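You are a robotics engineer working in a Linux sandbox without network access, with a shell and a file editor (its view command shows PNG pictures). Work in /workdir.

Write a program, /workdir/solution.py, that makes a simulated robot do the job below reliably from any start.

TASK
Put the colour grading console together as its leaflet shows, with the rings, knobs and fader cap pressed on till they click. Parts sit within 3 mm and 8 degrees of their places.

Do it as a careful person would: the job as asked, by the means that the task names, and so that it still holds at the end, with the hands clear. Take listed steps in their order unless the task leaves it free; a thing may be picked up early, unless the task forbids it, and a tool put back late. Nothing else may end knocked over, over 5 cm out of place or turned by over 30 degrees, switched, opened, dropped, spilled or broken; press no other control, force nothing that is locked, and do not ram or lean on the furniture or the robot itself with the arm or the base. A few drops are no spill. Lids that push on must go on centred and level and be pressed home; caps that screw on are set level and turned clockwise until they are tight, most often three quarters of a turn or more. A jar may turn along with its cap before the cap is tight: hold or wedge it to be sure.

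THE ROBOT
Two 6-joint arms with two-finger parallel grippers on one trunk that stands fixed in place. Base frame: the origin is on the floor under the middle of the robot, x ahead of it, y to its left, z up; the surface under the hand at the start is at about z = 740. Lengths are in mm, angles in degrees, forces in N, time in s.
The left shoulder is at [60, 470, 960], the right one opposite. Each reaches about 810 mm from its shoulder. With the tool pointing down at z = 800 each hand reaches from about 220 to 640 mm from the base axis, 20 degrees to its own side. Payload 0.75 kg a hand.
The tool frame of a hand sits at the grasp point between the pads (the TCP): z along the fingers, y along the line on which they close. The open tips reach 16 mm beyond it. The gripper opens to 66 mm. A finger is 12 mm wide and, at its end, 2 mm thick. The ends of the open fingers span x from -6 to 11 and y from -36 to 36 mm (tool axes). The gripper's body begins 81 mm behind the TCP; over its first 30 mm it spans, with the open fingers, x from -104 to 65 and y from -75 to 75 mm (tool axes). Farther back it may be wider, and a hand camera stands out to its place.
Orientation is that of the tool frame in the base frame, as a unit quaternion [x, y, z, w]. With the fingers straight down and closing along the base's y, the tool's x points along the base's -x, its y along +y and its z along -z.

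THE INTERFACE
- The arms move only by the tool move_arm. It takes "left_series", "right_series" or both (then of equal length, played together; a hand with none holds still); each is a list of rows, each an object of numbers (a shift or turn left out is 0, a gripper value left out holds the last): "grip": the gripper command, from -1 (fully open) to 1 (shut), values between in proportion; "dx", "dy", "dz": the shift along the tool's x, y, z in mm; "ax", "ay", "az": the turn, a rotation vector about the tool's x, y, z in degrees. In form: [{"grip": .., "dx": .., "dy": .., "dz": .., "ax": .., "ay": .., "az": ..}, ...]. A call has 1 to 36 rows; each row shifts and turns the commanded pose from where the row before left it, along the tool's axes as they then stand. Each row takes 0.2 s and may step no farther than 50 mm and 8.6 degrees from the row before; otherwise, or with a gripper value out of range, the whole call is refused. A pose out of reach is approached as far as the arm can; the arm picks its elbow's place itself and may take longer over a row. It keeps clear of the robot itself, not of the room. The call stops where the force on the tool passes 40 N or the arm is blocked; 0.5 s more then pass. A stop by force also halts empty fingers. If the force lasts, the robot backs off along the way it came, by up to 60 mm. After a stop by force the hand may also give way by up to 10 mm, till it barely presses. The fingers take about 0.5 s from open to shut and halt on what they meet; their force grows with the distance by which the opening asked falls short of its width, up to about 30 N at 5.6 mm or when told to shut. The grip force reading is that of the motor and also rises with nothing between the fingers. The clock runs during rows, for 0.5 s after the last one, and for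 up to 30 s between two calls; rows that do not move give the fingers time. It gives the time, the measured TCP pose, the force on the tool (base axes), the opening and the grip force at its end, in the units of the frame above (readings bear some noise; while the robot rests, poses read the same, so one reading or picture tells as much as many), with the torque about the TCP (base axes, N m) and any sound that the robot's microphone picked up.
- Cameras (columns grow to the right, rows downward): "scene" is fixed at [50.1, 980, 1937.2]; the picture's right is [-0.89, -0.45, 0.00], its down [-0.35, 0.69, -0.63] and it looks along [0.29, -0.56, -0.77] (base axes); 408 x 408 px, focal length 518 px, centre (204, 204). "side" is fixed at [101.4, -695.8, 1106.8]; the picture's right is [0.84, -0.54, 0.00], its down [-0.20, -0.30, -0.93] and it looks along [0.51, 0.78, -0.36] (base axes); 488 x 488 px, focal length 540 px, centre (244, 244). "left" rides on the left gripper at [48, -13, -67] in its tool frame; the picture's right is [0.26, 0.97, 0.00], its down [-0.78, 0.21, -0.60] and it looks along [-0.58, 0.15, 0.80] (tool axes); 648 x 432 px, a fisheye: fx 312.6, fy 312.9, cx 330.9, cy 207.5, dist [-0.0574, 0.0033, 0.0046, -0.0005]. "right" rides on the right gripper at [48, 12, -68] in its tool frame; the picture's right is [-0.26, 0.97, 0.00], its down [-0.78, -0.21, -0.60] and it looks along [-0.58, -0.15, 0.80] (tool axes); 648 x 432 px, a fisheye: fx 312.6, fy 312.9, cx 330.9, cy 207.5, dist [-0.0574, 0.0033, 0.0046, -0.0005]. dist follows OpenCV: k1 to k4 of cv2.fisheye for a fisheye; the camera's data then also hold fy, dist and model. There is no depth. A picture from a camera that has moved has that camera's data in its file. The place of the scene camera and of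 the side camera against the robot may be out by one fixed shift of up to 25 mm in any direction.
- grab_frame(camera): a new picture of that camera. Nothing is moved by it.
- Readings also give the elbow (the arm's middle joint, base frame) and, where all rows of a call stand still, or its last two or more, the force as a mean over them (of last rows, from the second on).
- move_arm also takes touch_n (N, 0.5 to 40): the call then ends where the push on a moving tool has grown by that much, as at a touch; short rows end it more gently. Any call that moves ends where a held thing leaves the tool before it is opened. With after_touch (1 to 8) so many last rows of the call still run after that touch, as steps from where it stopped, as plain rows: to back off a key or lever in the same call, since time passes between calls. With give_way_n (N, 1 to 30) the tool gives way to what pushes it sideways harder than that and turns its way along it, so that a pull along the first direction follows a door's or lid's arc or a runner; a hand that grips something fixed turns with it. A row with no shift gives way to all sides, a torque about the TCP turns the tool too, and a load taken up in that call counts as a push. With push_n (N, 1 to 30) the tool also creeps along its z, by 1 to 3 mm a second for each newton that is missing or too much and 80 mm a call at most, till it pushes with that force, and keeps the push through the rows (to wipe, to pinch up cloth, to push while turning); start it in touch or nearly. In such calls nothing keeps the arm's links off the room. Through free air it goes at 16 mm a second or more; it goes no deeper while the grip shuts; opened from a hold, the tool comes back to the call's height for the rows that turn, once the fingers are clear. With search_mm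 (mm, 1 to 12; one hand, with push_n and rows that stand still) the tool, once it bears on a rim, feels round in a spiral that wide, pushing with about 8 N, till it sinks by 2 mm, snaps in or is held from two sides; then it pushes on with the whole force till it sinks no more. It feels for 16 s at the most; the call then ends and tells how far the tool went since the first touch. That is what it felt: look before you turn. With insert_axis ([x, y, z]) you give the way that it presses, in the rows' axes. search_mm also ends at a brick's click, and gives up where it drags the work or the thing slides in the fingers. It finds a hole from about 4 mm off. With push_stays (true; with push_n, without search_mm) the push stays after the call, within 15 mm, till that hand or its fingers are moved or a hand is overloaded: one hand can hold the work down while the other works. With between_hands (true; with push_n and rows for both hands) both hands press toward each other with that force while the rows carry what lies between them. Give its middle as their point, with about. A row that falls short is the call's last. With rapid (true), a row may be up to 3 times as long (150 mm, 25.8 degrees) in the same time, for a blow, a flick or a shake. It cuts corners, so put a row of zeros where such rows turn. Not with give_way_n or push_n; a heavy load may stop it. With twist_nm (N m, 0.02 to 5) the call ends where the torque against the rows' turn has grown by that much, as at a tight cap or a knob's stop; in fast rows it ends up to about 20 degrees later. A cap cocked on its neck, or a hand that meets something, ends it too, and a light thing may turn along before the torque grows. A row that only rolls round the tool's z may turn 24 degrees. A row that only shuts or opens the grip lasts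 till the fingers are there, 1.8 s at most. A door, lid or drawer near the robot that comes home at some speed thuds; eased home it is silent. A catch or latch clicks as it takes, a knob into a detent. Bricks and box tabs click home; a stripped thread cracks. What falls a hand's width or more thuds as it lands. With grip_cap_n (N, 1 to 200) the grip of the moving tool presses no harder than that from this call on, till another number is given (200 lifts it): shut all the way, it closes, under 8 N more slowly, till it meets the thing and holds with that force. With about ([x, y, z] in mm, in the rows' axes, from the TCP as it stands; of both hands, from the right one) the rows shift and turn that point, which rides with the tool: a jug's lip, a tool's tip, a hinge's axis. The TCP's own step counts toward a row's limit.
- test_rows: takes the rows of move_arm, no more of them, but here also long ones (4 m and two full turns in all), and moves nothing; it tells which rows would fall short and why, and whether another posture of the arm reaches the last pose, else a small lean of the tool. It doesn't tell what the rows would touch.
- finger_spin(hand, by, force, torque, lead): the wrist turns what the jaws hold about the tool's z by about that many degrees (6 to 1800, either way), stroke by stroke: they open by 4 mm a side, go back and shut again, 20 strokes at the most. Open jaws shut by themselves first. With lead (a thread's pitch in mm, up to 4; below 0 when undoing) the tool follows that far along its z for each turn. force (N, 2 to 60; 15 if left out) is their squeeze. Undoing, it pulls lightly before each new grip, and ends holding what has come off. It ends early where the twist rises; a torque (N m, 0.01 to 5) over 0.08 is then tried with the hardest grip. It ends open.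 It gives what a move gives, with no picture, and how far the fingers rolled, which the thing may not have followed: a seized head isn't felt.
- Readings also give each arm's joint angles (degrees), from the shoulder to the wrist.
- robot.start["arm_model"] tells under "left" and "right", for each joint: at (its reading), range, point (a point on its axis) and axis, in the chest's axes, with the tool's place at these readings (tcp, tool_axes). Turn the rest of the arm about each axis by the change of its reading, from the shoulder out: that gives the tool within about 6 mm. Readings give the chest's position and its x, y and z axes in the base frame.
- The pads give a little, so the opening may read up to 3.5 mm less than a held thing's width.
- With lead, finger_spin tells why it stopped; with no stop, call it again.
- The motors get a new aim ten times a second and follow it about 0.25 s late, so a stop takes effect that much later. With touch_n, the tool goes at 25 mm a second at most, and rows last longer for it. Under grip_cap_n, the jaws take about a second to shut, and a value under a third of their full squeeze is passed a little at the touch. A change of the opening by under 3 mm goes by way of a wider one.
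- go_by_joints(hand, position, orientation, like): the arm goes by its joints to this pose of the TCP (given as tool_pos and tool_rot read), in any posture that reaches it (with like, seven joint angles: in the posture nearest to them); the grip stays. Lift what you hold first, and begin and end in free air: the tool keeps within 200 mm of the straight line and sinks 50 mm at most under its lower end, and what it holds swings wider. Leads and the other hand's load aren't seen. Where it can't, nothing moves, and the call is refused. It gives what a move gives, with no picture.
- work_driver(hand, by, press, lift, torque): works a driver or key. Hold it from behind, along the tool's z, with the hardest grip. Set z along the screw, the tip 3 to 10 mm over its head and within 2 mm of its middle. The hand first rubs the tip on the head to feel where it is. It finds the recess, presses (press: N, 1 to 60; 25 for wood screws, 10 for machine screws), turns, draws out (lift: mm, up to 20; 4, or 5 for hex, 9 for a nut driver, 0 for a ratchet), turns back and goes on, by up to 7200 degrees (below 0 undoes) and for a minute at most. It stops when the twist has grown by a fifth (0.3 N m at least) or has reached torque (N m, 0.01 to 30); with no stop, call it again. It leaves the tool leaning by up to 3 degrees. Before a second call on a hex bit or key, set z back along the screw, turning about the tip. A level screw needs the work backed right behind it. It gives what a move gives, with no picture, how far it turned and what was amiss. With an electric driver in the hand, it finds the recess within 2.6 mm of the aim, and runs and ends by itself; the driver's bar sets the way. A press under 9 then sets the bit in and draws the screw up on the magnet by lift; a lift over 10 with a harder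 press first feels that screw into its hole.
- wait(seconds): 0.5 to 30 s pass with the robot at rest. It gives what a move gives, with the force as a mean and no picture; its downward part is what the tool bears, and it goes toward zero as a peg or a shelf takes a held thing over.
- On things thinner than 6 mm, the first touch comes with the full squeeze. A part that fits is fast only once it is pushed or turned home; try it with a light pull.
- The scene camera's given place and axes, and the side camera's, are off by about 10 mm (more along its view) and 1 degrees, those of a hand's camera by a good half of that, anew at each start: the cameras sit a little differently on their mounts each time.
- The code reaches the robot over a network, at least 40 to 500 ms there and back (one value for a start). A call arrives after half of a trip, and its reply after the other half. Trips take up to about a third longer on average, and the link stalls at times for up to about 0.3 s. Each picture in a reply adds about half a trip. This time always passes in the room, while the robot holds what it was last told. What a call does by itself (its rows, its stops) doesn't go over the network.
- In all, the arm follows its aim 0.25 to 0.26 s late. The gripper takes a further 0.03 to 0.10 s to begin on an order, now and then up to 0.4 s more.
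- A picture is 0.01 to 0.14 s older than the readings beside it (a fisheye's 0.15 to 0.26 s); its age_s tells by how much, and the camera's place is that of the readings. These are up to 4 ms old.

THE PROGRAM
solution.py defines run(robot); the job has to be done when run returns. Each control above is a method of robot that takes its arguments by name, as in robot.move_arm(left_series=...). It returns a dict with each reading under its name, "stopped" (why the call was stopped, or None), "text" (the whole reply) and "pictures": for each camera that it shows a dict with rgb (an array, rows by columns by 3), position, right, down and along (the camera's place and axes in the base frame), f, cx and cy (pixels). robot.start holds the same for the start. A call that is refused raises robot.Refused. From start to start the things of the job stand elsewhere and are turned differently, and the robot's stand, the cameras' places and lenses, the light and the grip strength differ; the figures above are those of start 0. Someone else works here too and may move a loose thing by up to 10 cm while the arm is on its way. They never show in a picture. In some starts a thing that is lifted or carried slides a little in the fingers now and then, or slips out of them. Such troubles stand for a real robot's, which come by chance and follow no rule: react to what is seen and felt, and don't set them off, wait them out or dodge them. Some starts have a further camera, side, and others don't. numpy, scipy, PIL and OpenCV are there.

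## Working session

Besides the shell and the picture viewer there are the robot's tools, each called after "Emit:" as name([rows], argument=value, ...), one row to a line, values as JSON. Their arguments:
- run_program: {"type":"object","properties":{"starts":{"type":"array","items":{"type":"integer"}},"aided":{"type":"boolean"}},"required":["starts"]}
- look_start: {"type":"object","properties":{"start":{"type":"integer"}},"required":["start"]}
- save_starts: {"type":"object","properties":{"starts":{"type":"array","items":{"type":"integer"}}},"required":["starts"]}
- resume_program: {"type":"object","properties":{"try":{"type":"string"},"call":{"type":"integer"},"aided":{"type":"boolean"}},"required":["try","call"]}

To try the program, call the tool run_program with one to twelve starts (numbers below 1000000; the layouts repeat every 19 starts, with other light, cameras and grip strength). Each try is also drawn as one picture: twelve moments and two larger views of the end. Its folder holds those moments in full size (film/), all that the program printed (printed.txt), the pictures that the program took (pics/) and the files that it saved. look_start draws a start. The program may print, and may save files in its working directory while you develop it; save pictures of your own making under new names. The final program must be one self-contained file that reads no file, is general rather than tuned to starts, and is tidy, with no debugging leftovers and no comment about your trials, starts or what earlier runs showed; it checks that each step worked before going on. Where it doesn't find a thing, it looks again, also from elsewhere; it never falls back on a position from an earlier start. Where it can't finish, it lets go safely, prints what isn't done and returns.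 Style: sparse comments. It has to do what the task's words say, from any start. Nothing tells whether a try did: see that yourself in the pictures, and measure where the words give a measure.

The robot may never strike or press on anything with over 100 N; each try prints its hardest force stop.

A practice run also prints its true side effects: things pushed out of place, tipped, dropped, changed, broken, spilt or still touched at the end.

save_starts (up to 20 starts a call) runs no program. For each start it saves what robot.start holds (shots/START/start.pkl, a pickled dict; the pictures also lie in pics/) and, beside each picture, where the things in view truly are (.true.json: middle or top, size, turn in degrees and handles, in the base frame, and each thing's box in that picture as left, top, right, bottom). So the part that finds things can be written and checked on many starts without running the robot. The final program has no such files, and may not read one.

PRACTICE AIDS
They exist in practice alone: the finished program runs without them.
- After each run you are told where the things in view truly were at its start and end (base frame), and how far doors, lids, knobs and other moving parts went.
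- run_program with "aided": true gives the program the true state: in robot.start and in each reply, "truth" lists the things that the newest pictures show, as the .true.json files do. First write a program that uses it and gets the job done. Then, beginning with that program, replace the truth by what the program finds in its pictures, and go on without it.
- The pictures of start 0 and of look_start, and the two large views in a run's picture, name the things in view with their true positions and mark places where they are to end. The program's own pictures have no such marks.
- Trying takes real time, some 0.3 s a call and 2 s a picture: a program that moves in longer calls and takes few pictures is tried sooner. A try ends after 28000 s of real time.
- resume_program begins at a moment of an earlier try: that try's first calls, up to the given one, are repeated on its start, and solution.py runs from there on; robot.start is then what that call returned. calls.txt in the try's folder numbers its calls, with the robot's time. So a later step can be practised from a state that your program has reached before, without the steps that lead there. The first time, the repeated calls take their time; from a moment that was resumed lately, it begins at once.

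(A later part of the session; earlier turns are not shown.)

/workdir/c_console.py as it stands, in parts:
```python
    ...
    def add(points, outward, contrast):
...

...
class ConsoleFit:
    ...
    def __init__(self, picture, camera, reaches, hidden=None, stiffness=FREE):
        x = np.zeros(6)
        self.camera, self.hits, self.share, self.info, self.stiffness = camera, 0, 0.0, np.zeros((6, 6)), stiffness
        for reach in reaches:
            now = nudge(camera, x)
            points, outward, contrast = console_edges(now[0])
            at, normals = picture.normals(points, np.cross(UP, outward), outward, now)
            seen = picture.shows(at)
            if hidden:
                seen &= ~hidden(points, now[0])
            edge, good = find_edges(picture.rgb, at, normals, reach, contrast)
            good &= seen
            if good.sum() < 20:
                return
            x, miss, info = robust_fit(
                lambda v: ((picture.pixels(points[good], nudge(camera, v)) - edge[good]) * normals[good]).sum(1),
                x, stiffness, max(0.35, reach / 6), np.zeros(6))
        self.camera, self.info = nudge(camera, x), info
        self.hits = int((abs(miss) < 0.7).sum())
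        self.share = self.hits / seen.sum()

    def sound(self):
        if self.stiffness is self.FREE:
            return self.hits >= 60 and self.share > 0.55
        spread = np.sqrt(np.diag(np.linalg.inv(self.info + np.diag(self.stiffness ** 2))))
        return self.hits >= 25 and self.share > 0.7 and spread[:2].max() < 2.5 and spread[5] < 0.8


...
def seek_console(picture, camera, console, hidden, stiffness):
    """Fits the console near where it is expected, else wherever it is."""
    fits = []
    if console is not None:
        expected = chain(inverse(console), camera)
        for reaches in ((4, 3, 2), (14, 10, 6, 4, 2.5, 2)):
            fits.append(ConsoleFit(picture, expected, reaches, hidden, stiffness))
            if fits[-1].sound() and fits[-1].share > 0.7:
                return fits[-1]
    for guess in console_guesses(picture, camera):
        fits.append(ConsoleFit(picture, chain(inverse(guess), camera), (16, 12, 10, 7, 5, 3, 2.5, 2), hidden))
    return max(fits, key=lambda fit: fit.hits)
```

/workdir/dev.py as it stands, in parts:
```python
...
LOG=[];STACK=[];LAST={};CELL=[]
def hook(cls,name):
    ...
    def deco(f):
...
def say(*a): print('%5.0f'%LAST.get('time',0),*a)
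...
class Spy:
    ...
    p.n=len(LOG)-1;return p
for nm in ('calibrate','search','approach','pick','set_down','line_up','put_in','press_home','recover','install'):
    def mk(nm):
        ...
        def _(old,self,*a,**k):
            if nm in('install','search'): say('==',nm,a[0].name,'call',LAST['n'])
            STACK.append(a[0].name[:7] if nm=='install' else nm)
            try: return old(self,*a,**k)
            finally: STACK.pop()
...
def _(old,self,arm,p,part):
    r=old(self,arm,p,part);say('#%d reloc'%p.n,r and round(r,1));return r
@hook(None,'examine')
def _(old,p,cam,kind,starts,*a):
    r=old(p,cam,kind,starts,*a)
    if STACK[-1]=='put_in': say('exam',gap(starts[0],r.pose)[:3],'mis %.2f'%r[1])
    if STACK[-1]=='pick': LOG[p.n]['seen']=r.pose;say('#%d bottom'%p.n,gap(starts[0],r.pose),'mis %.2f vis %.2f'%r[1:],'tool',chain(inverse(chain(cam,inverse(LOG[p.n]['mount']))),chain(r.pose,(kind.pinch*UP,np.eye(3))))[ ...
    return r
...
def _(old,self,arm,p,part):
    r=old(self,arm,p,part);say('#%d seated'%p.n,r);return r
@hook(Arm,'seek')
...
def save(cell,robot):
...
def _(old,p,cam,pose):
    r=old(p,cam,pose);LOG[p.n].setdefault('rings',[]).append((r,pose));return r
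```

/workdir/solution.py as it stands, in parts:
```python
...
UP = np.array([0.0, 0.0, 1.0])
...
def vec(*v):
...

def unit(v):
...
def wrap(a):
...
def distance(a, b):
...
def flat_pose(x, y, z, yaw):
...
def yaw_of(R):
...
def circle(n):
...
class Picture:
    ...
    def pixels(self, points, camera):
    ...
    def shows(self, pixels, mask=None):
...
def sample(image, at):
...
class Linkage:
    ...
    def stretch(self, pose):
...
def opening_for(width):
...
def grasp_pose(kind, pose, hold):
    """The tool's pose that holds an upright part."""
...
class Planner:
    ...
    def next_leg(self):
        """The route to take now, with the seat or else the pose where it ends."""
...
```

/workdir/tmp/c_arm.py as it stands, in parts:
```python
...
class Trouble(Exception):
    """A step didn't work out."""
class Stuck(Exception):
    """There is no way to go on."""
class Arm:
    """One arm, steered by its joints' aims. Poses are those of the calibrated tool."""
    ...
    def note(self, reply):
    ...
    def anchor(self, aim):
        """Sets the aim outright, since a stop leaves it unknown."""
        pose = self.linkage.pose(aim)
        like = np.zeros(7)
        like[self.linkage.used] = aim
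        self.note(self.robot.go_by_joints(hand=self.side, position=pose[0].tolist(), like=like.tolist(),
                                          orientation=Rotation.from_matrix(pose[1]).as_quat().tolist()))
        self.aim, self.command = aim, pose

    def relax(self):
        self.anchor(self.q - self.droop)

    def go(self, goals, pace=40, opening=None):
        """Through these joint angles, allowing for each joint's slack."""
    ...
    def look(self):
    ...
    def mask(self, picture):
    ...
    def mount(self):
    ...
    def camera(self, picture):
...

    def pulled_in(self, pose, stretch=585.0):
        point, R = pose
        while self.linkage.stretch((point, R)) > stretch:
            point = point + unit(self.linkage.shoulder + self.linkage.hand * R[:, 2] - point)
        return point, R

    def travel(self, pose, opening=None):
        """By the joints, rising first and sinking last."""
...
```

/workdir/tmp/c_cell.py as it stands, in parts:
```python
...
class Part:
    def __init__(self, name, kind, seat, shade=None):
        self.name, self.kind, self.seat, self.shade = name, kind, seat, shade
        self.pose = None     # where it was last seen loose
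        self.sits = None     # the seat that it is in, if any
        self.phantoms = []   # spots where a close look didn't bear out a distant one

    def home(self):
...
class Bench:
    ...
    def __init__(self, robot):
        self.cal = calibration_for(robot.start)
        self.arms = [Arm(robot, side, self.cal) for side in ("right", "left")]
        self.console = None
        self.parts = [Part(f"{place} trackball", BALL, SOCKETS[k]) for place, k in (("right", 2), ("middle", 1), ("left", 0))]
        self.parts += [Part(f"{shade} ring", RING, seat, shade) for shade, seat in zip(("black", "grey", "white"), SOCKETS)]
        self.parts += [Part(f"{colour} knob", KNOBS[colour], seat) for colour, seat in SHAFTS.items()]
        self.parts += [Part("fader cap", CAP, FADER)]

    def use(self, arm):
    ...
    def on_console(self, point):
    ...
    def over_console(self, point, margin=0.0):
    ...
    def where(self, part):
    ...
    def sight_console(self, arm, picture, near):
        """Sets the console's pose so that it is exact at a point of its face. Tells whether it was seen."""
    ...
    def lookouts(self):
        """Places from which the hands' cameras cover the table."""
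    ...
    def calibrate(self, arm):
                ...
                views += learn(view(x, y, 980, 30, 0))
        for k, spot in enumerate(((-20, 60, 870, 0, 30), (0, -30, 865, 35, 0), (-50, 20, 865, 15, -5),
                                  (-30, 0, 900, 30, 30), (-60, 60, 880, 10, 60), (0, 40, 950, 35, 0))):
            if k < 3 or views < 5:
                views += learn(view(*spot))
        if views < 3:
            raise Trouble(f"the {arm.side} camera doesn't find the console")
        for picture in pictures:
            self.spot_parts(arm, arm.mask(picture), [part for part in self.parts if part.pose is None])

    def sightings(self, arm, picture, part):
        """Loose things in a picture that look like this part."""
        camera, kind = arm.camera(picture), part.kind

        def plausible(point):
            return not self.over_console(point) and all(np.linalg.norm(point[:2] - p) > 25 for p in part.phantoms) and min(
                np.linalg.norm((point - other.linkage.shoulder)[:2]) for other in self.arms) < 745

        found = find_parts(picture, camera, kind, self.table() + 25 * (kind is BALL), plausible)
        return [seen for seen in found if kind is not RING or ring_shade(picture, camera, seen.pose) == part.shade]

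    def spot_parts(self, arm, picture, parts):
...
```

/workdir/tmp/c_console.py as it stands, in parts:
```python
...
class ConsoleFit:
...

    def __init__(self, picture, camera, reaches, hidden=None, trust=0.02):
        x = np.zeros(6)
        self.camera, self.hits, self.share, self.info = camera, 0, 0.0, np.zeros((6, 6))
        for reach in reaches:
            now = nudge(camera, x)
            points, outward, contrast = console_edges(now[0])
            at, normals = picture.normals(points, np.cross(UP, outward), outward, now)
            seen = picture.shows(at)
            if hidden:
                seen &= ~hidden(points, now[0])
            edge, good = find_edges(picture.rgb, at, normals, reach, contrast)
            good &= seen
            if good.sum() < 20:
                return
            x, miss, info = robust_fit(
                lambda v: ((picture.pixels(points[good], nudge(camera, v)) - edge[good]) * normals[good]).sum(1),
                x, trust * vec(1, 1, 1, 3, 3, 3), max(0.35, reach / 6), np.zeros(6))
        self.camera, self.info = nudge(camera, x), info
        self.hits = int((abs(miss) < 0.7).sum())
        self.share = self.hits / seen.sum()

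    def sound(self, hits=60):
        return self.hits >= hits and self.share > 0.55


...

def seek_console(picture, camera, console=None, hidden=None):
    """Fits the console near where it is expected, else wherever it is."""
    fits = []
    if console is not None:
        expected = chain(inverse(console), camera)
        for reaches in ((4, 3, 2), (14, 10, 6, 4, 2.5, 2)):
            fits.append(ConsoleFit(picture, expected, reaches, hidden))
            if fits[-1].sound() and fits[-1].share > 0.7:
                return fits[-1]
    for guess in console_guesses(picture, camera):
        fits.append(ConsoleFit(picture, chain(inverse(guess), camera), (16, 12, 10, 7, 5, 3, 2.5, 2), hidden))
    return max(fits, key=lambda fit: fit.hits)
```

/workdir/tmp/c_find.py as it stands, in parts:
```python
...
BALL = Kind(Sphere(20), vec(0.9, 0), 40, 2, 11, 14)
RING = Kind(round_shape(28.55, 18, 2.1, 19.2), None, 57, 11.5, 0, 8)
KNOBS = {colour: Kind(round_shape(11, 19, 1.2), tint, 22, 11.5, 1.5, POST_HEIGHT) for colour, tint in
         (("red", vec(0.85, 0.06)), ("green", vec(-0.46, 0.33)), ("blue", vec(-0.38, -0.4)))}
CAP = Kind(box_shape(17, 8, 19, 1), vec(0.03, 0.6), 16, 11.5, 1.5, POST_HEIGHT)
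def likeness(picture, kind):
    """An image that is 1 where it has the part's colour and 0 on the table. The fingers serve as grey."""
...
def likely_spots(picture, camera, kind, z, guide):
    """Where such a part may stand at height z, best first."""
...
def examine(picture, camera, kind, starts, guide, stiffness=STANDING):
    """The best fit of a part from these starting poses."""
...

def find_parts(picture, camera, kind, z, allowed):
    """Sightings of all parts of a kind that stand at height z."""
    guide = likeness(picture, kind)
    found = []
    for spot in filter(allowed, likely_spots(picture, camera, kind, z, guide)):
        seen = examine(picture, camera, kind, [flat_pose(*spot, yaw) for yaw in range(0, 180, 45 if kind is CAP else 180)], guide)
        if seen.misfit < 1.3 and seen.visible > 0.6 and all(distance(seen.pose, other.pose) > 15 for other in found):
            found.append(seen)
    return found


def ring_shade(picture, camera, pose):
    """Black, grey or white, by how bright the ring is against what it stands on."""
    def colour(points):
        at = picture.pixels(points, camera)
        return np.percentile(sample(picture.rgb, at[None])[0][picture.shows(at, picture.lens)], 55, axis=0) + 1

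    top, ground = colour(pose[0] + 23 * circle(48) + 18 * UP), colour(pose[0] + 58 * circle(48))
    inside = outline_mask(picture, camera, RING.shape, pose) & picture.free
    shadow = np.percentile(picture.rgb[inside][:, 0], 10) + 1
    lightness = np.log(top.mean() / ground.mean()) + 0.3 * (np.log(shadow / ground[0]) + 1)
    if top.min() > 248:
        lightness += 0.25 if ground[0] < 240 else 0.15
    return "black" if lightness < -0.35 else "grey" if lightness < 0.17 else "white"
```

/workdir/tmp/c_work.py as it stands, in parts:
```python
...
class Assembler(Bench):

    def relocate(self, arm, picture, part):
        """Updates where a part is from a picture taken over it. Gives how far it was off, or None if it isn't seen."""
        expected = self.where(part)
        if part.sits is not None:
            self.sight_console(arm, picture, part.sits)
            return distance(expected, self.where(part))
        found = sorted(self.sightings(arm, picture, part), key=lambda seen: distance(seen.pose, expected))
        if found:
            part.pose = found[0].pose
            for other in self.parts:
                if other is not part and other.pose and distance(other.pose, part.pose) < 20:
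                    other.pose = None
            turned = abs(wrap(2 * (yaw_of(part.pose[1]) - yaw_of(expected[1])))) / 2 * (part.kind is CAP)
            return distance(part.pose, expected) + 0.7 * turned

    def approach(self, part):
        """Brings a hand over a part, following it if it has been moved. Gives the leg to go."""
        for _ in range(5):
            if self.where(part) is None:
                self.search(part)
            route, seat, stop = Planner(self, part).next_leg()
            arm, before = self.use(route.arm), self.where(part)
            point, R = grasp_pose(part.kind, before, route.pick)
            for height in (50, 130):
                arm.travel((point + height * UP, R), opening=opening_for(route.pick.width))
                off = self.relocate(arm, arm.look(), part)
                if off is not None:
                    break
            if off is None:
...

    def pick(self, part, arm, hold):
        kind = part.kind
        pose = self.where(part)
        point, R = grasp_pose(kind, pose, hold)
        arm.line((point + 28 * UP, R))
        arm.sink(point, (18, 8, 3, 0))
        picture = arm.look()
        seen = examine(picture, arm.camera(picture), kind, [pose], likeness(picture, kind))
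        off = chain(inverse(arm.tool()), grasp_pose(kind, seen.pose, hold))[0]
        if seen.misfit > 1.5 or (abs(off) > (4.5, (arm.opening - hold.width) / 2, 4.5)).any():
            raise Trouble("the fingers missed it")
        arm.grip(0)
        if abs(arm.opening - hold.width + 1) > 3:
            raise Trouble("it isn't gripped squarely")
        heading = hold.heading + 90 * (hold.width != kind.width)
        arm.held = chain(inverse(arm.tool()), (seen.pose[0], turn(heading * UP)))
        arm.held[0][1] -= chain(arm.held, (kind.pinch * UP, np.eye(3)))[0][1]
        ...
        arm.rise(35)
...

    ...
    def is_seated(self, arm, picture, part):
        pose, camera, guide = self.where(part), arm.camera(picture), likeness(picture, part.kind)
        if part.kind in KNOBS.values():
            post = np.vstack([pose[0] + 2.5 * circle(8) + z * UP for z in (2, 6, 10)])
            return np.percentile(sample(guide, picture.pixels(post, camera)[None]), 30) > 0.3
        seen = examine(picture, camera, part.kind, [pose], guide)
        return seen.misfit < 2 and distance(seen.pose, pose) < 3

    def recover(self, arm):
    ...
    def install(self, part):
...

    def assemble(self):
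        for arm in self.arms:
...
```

```bash
cd /workdir && cp tmp/c_console.py . && python - <<'E'
def sub(f,a,b):
    s=open(f).read();assert s.count(a)==1,(f,a,s.count(a));open(f,'w').write(s.replace(a,b))
sub('c_console.py','hidden=None, trust=0.02):','hidden):')
sub('c_console.py','''            seen = picture.shows(at)
            if hidden:
                seen &= ~hidden(points, now[0])
''','''            seen = picture.shows(at) & ~hidden(points, now[0])
''')
sub('c_console.py','x, trust * vec(1, 1, 1, 3, 3, 3), max','x, 0.02 * vec(1, 1, 1, 3, 3, 3), max')
sub('c_console.py','''    def sound(self, hits=60):
        return self.hits >= hits and self.share > 0.55
''','''    def sound(self):
        return self.hits >= 60 and self.share > 0.55 or self.hits >= 30 and self.share > 0.75
''')
sub('c_console.py','def seek_console(picture, camera, console=None, hidden=None):','def seek_console(picture, camera, console, hidden):')
sub('c_console.py','return max(fits, key=lambda fit: fit.hits)','return max(fits, key=lambda fit: (fit.sound(), fit.hits))')

# ---- finding
s=open('c_find.py').read()
s=s[:s.index('def find_parts')]+'''def find_parts(picture, camera, kind, z, allowed):
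    """Sightings of all that may be a part of this kind standing at height z, best first."""
    guide, found = likeness(picture, kind), []
    yaws = range(0, 180, 45 if kind is CAP else 180)
    fits = [examine(picture, camera, kind, [flat_pose(*spot, yaw) for yaw in yaws], guide)
            for spot in filter(allowed, likely_spots(picture, camera, kind, z, guide))]
    for seen in sorted(fits, key=lambda seen: seen.misfit):
        if seen.misfit < 1.7 and seen.visible > 0.6 and all(distance(seen.pose, other.pose) > 15 for other in found):
            found.append(seen)
    return found


def ring_shade(picture, camera, pose):
    """The log of a ring's brightness over that of the table round it, with a bonus where it is burnt out."""
    def brightness(points):
        at = picture.pixels(points, camera)
        return np.median(sample(picture.rgb, at[None])[0][picture.shows(at)].mean(1)) + 1

    top, table = brightness(pose[0] + 23 * circle(48) + 18 * UP), brightness(pose[0] + 48 * circle(48))
    return np.log(top / table) + 0.01 * max(top - 235, 0)


'''
open('c_find.py','w').write(s)

# ---- arm
sub('c_arm.py','''    def pulled_in(self''','''    def overlook(self, point, away, swing=0.0):
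        """A pose from which the camera sees a point clear of the fingers."""
        eye, axes = self.mount()
        for tilt in range(20, 55, 5):
            R = self.pose(point, tilt, swing)[1]
            pose = point - R @ (eye + away * axes @ unit(vec(0, -0.3, 1))), R
            if self.linkage.stretch(pose) < 585:
                break
        return self.pulled_in(pose)

    def pulled_in(self''')
sub('c_arm.py','''        self.note(self.robot.go_by_joints(hand=self.side, position=pose[0].tolist(), like=like.tolist(),
                                          orientation=Rotation.from_matrix(pose[1]).as_quat().tolist()))
        self.aim, self.command = aim, pose
''','''        try:
            self.note(self.robot.go_by_joints(hand=self.side, position=pose[0].tolist(), like=like.tolist(),
                                              orientation=Rotation.from_matrix(pose[1]).as_quat().tolist()))
        except self.robot.Refused:
            aim = self.q
        self.aim, self.command = aim, self.linkage.pose(aim)
''')

# ---- cell
sub('c_cell.py','''    def __init__(self, name, kind, seat, shade=None):
        self.name, self.kind, self.seat, self.shade = name, kind, seat, shade
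        self.pose = None     # where it was last seen loose
        self.sits = None     # the seat that it is in, if any
        self.phantoms = []   # spots where a close look didn't bear out a distant one
''','''    def __init__(self, name, kind, seat):
        self.name, self.kind, self.seat = name, kind, seat
        self.pose = None     # where it was last seen loose
        self.sits = None     # the seat that it is in, if any
        self.shades = []     # a ring's shade in each close look
''')
sub('c_cell.py','''        self.console = None
''','''        self.console = None
        self.phantoms = []   # kinds and poses that a close look didn't bear out
''')
sub('c_cell.py','RING, seat, shade) for','RING, seat) for')
sub('c_cell.py','''            self.spot_parts(arm, arm.mask(picture), [part for part in self.parts if part.pose is None])
''','''            self.spot_missing(arm, arm.mask(picture))
''')
s=open('c_cell.py').read()
s=s[:s.index('    def sightings')]+'''    def loose(self, kind):
        return [part for part in self.parts if part.kind is kind and part.sits is None]

    def nearest_arm(self, point):
        return min(self.arms, key=lambda arm: np.linalg.norm((point - arm.linkage.shoulder)[:2]))

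    def sightings(self, arm, picture, kind):
        def plausible(point):
            return not self.over_console(point) and np.linalg.norm((point - self.nearest_arm(point).linkage.shoulder)[:2]) < 745

        return find_parts(picture, arm.camera(picture), kind, self.table() + 25 * (kind is BALL), plausible)

    def spot(self, arm, picture, kind, wanted=None):
        """Matches what a picture shows with the loose parts of a kind. Tells whether the wanted one was seen."""
        parts, found, matched = self.loose(kind), self.sightings(arm, picture, kind), {}
        pairs = [(distance(seen.pose, part.pose), seen, part) for seen in found for part in parts if part.pose]
        for away, seen, part in sorted(pairs, key=lambda pair: pair[0]):
            if away < (35 if seen.misfit < 1.3 else 15) and part not in matched and id(seen) not in map(id, matched.values()):
                matched[part] = seen
        for seen in found:
            takers = [part for part in sorted(parts, key=lambda part: part is not wanted)
                      if part not in matched and (part is wanted or part.pose is None)]
            known = [other.pose for other in matched.values()] + [pose for what, pose in self.phantoms if what is kind]
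            if takers and seen.misfit < 1.3 and seen.visible > 0.75 and all(distance(seen.pose, pose) > 25 for pose in known):
                matched[takers[0]], takers[0].pose = seen, seen.pose
                for part in parts:
                    part.shades = []
        if wanted in matched:
            wanted.pose = matched[wanted].pose
            if kind is RING:
                wanted.shades.append(ring_shade(picture, arm.camera(picture), wanted.pose))
        return wanted in matched

    def spot_missing(self, arm, picture):
        for kind in {part.kind for part in self.parts if self.where(part) is None}:
            self.spot(arm, picture, kind)

    def survey(self, arm, pose):
        self.use(arm).travel(pose, opening=66)
        picture = arm.look()
        self.sight_console(arm, picture, np.zeros(3))
        return picture

    def inspect(self, part):
        """Looks down on a loose part, and forgets its place if it isn't there."""
        pose = part.pose
        arm = self.nearest_arm(pose[0])
        for away, swing in ((200, 0), (270, 50)):
            picture = self.survey(arm, arm.overlook(pose[0], away, swing))
            self.spot_missing(arm, picture)
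            if self.spot(arm, picture, part.kind, part):
                return
        self.phantoms.append((part.kind, pose))
        part.pose = None

    def search(self, part):
        """Looks over the table till a part is found."""
        for _ in range(2):
            for arm, pose in sorted(self.lookouts(), key=lambda spot: (spot[0].side == "left") == (part.kind is RING)):
                self.spot_missing(arm, self.survey(arm, pose))
                if part.pose:
                    return
            self.phantoms = []
        raise Stuck(f"the {part.name} is nowhere to be seen")

    def sort_rings(self):
        """Finds all the loose rings, and tells them apart by ranking their shades."""
        rings = self.loose(RING)
        for _ in range(20):
            unsure = [ring for ring in rings if not (ring.pose and ring.shades)]
            if not unsure:
                ranked = sorted(((ring.pose, ring.shades) for ring in rings), key=lambda seen: np.median(seen[1]))
                for ring, seen in zip(rings, ranked):
                    ring.pose, ring.shades = seen
                return
            ring = max(unsure, key=lambda ring: ring.pose is not None)
            (self.inspect if ring.pose else self.search)(ring)
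        raise Stuck("the rings can't be told apart")

'''
open('c_cell.py','w').write(s)

# ---- work
s=open('c_work.py').read()
a,b=s.index('    def relocate'),s.index('    def pick')
s=s[:a]+'''    def relocate(self, arm, picture, part):
        """Updates where a part is from a picture taken over it. Tells whether it was seen."""
        if part.sits is None:
            return self.spot(arm, picture, part.kind, part)
        return self.sight_console(arm, picture, part.sits)

    def approach(self, part):
        """Brings a hand over a part, following it if it has been moved. Gives the leg to go."""
        for _ in range(8):
            if part.kind is RING:
                self.sort_rings()
            elif self.where(part) is None:
                self.search(part)
            route, seat, stop = Planner(self, part).next_leg()
            arm, before = self.use(route.arm), self.where(part)
            point, R = grasp_pose(part.kind, before, route.pick)
            arm.travel((point + 50 * UP, R), opening=opening_for(route.pick.width))
            if self.relocate(arm, arm.look(), part):
                turned = wrap(2 * (yaw_of(self.where(part)[1]) - yaw_of(before[1]))) / 2 * (part.kind is CAP)
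                if distance(self.where(part), before) + 0.7 * abs(turned) < 18:
                    return route._replace(pick=route.pick._replace(heading=route.pick.heading + turned)), seat, stop
            elif part.sits is None:
                self.inspect(part)
            else:
                self.survey(arm, arm.overlook(before[0], 270))
        raise Trouble("it isn't where it seemed to be")

'''+s[b:]
a=s.index('    def assemble')
s=s[:a]+'''    def missing(self):
        """Looks over the console, and gives the parts that aren't seen in their seats."""
        unseen = list(self.parts)
        for x, swing in ((-80, 0), (60, 0), (-40, 50), (40, 50)):
            if unseen:
                point = self.on_console(vec(x, 10, 0))[0]
                arm = self.nearest_arm(point)
                picture = self.survey(arm, arm.overlook(point, 220, swing))
                unseen = [part for part in unseen if not self.is_seated(arm, picture, part)]
        return unseen

    def assemble(self):
        for arm in self.arms:
            self.calibrate(arm)
        for _ in range(3):
            for part in self.parts:
                self.install(part)
            missing = self.missing()
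            if not missing:
                return
            for part in missing:
                print(f"{part.name}: not seen in its seat")
                part.sits = None

    def stand_back(self):
        """Leaves both hands empty and clear of the work, as far as that can be done."""
        for arm in self.arms:
            for step in (self.recover, Arm.park):
                try:
                    step(arm)
                except (Trouble, Stuck, arm.robot.Refused) as reason:
                    print(f"{arm.side} hand: {reason}")


def run(robot):
    job = Assembler(robot)
    try:
        job.assemble()
    except (Trouble, Stuck, robot.Refused) as reason:
        print(f"Stopped: {reason}")
    job.stand_back()
    undone = [part.name for part in job.parts if not part.home()]
    print("Not done: " + ", ".join(undone) if undone else "The console is assembled.")
'''
s=s.replace('''        if part.kind in KNOBS.values():
            post = np.vstack([pose[0] + 2.5 * circle(8) + z * UP for z in (2, 6, 10)])
            return np.percentile(sample(guide, picture.pixels(post, camera)[None]), 30) > 0.3
        seen = examine(picture, camera, part.kind, [pose], guide)
        return seen.misfit < 2 and distance(seen.pose, pose) < 3
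''','''        if part.kind in (RING, CAP):
            seen = examine(picture, camera, part.kind, [pose], guide)
            return seen.misfit < 2 and distance(seen.pose, pose) < 3
        radius, heights = (9, (12, 17)) if part.kind is BALL else (2.5, (2, 6, 10))   # a knob covers its shaft
        at = picture.pixels(np.vstack([pose[0] + radius * circle(8) + z * UP for z in heights]), camera)
        return np.percentile(sample(guide, at[None]), 30) > 0.3
''')
open('c_work.py','w').write(s)

# ---- dev
sub('dev.py',"for nm in ('calibrate','search',","for nm in ('calibrate','search','inspect','missing',")
sub('dev.py',"if nm in('install','search'):","if nm in('install','search','inspect'):")
sub('dev.py',"r=old(self,arm,p,part);say('#%d reloc'%p.n,r and round(r,1));return r","a=self.where(part);r=old(self,arm,p,part);say('#%d reloc'%p.n,round(distance(a,self.where(part)),1) if r else None);return r")
sub('dev.py',"LOG[p.n].setdefault('rings',[]).append((r,pose));return r","say('#%d shade %.2f'%(p.n,r),pose[0]);return r")
sub('dev.py',"if STACK[-1]=='put_in': say","if STACK[-1] in('put_in','missing'): say")
sub('dev.py',"say('#%d seated'%p.n,r)","say('#%d seated'%p.n,part.name,r)")
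open('e8.py','w').write('''run0=run
@hook(Assembler,'__init__')
def _(old,self,robot):
    CELL.append(self);old(self,robot)
def run(robot):
    try: run0(Spy(robot));say('END')
    except Exception: say('CRASH',traceback.format_exc()[-900:])
    finally: save(CELL[0],robot);say('cpu',time.process_time(),'pics',len(LOG),'calls',LAST['n'])
''')
E
./mk.sh e8.py; cat > chk.py <<'E'
import ast,sys,builtins
src=open(sys.argv[1]).read();t=ast.parse(src)
defs=set(dir(builtins));uses={}
for n in ast.walk(t):
    if isinstance(n,ast.Name):
        if isinstance(n.ctx,ast.Load): uses.setdefault(n.id,n.lineno)
        else: defs.add(n.id)
    elif isinstance(n,(ast.FunctionDef,ast.ClassDef)): defs.add(n.name)
    elif isinstance(n,ast.arg): defs.add(n.arg)
    elif isinstance(n,ast.alias): defs.add((n.asname or n.name).split('.')[0])
    elif isinstance(n,ast.ExceptHandler) and n.name: defs.add(n.name)
print('undefined',{k:v for k,v in uses.items() if k not in defs})
attrs={n.attr for n in ast.walk(t) if isinstance(n,ast.Attribute)}
print('unused',[n.name for n in ast.walk(t) if isinstance(n,(ast.FunctionDef,ast.ClassDef)) and n.name not in uses and n.name not in attrs and not n.name.startswith('_')],[x.id for n in t.body if isinstance(n,ast.Assign) for x in ast.walk(n.targets[0]) if isinstance(x,ast.Name) and x.id not in uses])
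own={n.name for n in ast.walk(t) if isinstance(n,ast.FunctionDef)}|{n.attr for n in ast.walk(t) if isinstance(n,ast.Attribute) and isinstance(n.ctx,ast.Store)}|defs
print('attrs?',sorted({n.attr for n in ast.walk(t) if isinstance(n,ast.Attribute) and isinstance(n.value,ast.Name) and n.value.id in('self','arm','part','bench','picture','job','ring','kind','shape') and n.attr not in own}))
print('long',[i+1 for i,l in enumerate(src.split('\n')) if len(l)>130][:20])
E
python chk.py solution.py
```

```text
undefined {}
unused [] []
attrs? []
long [1558, 1560, 1571, 1579, 1586, 1593, 1604]
```

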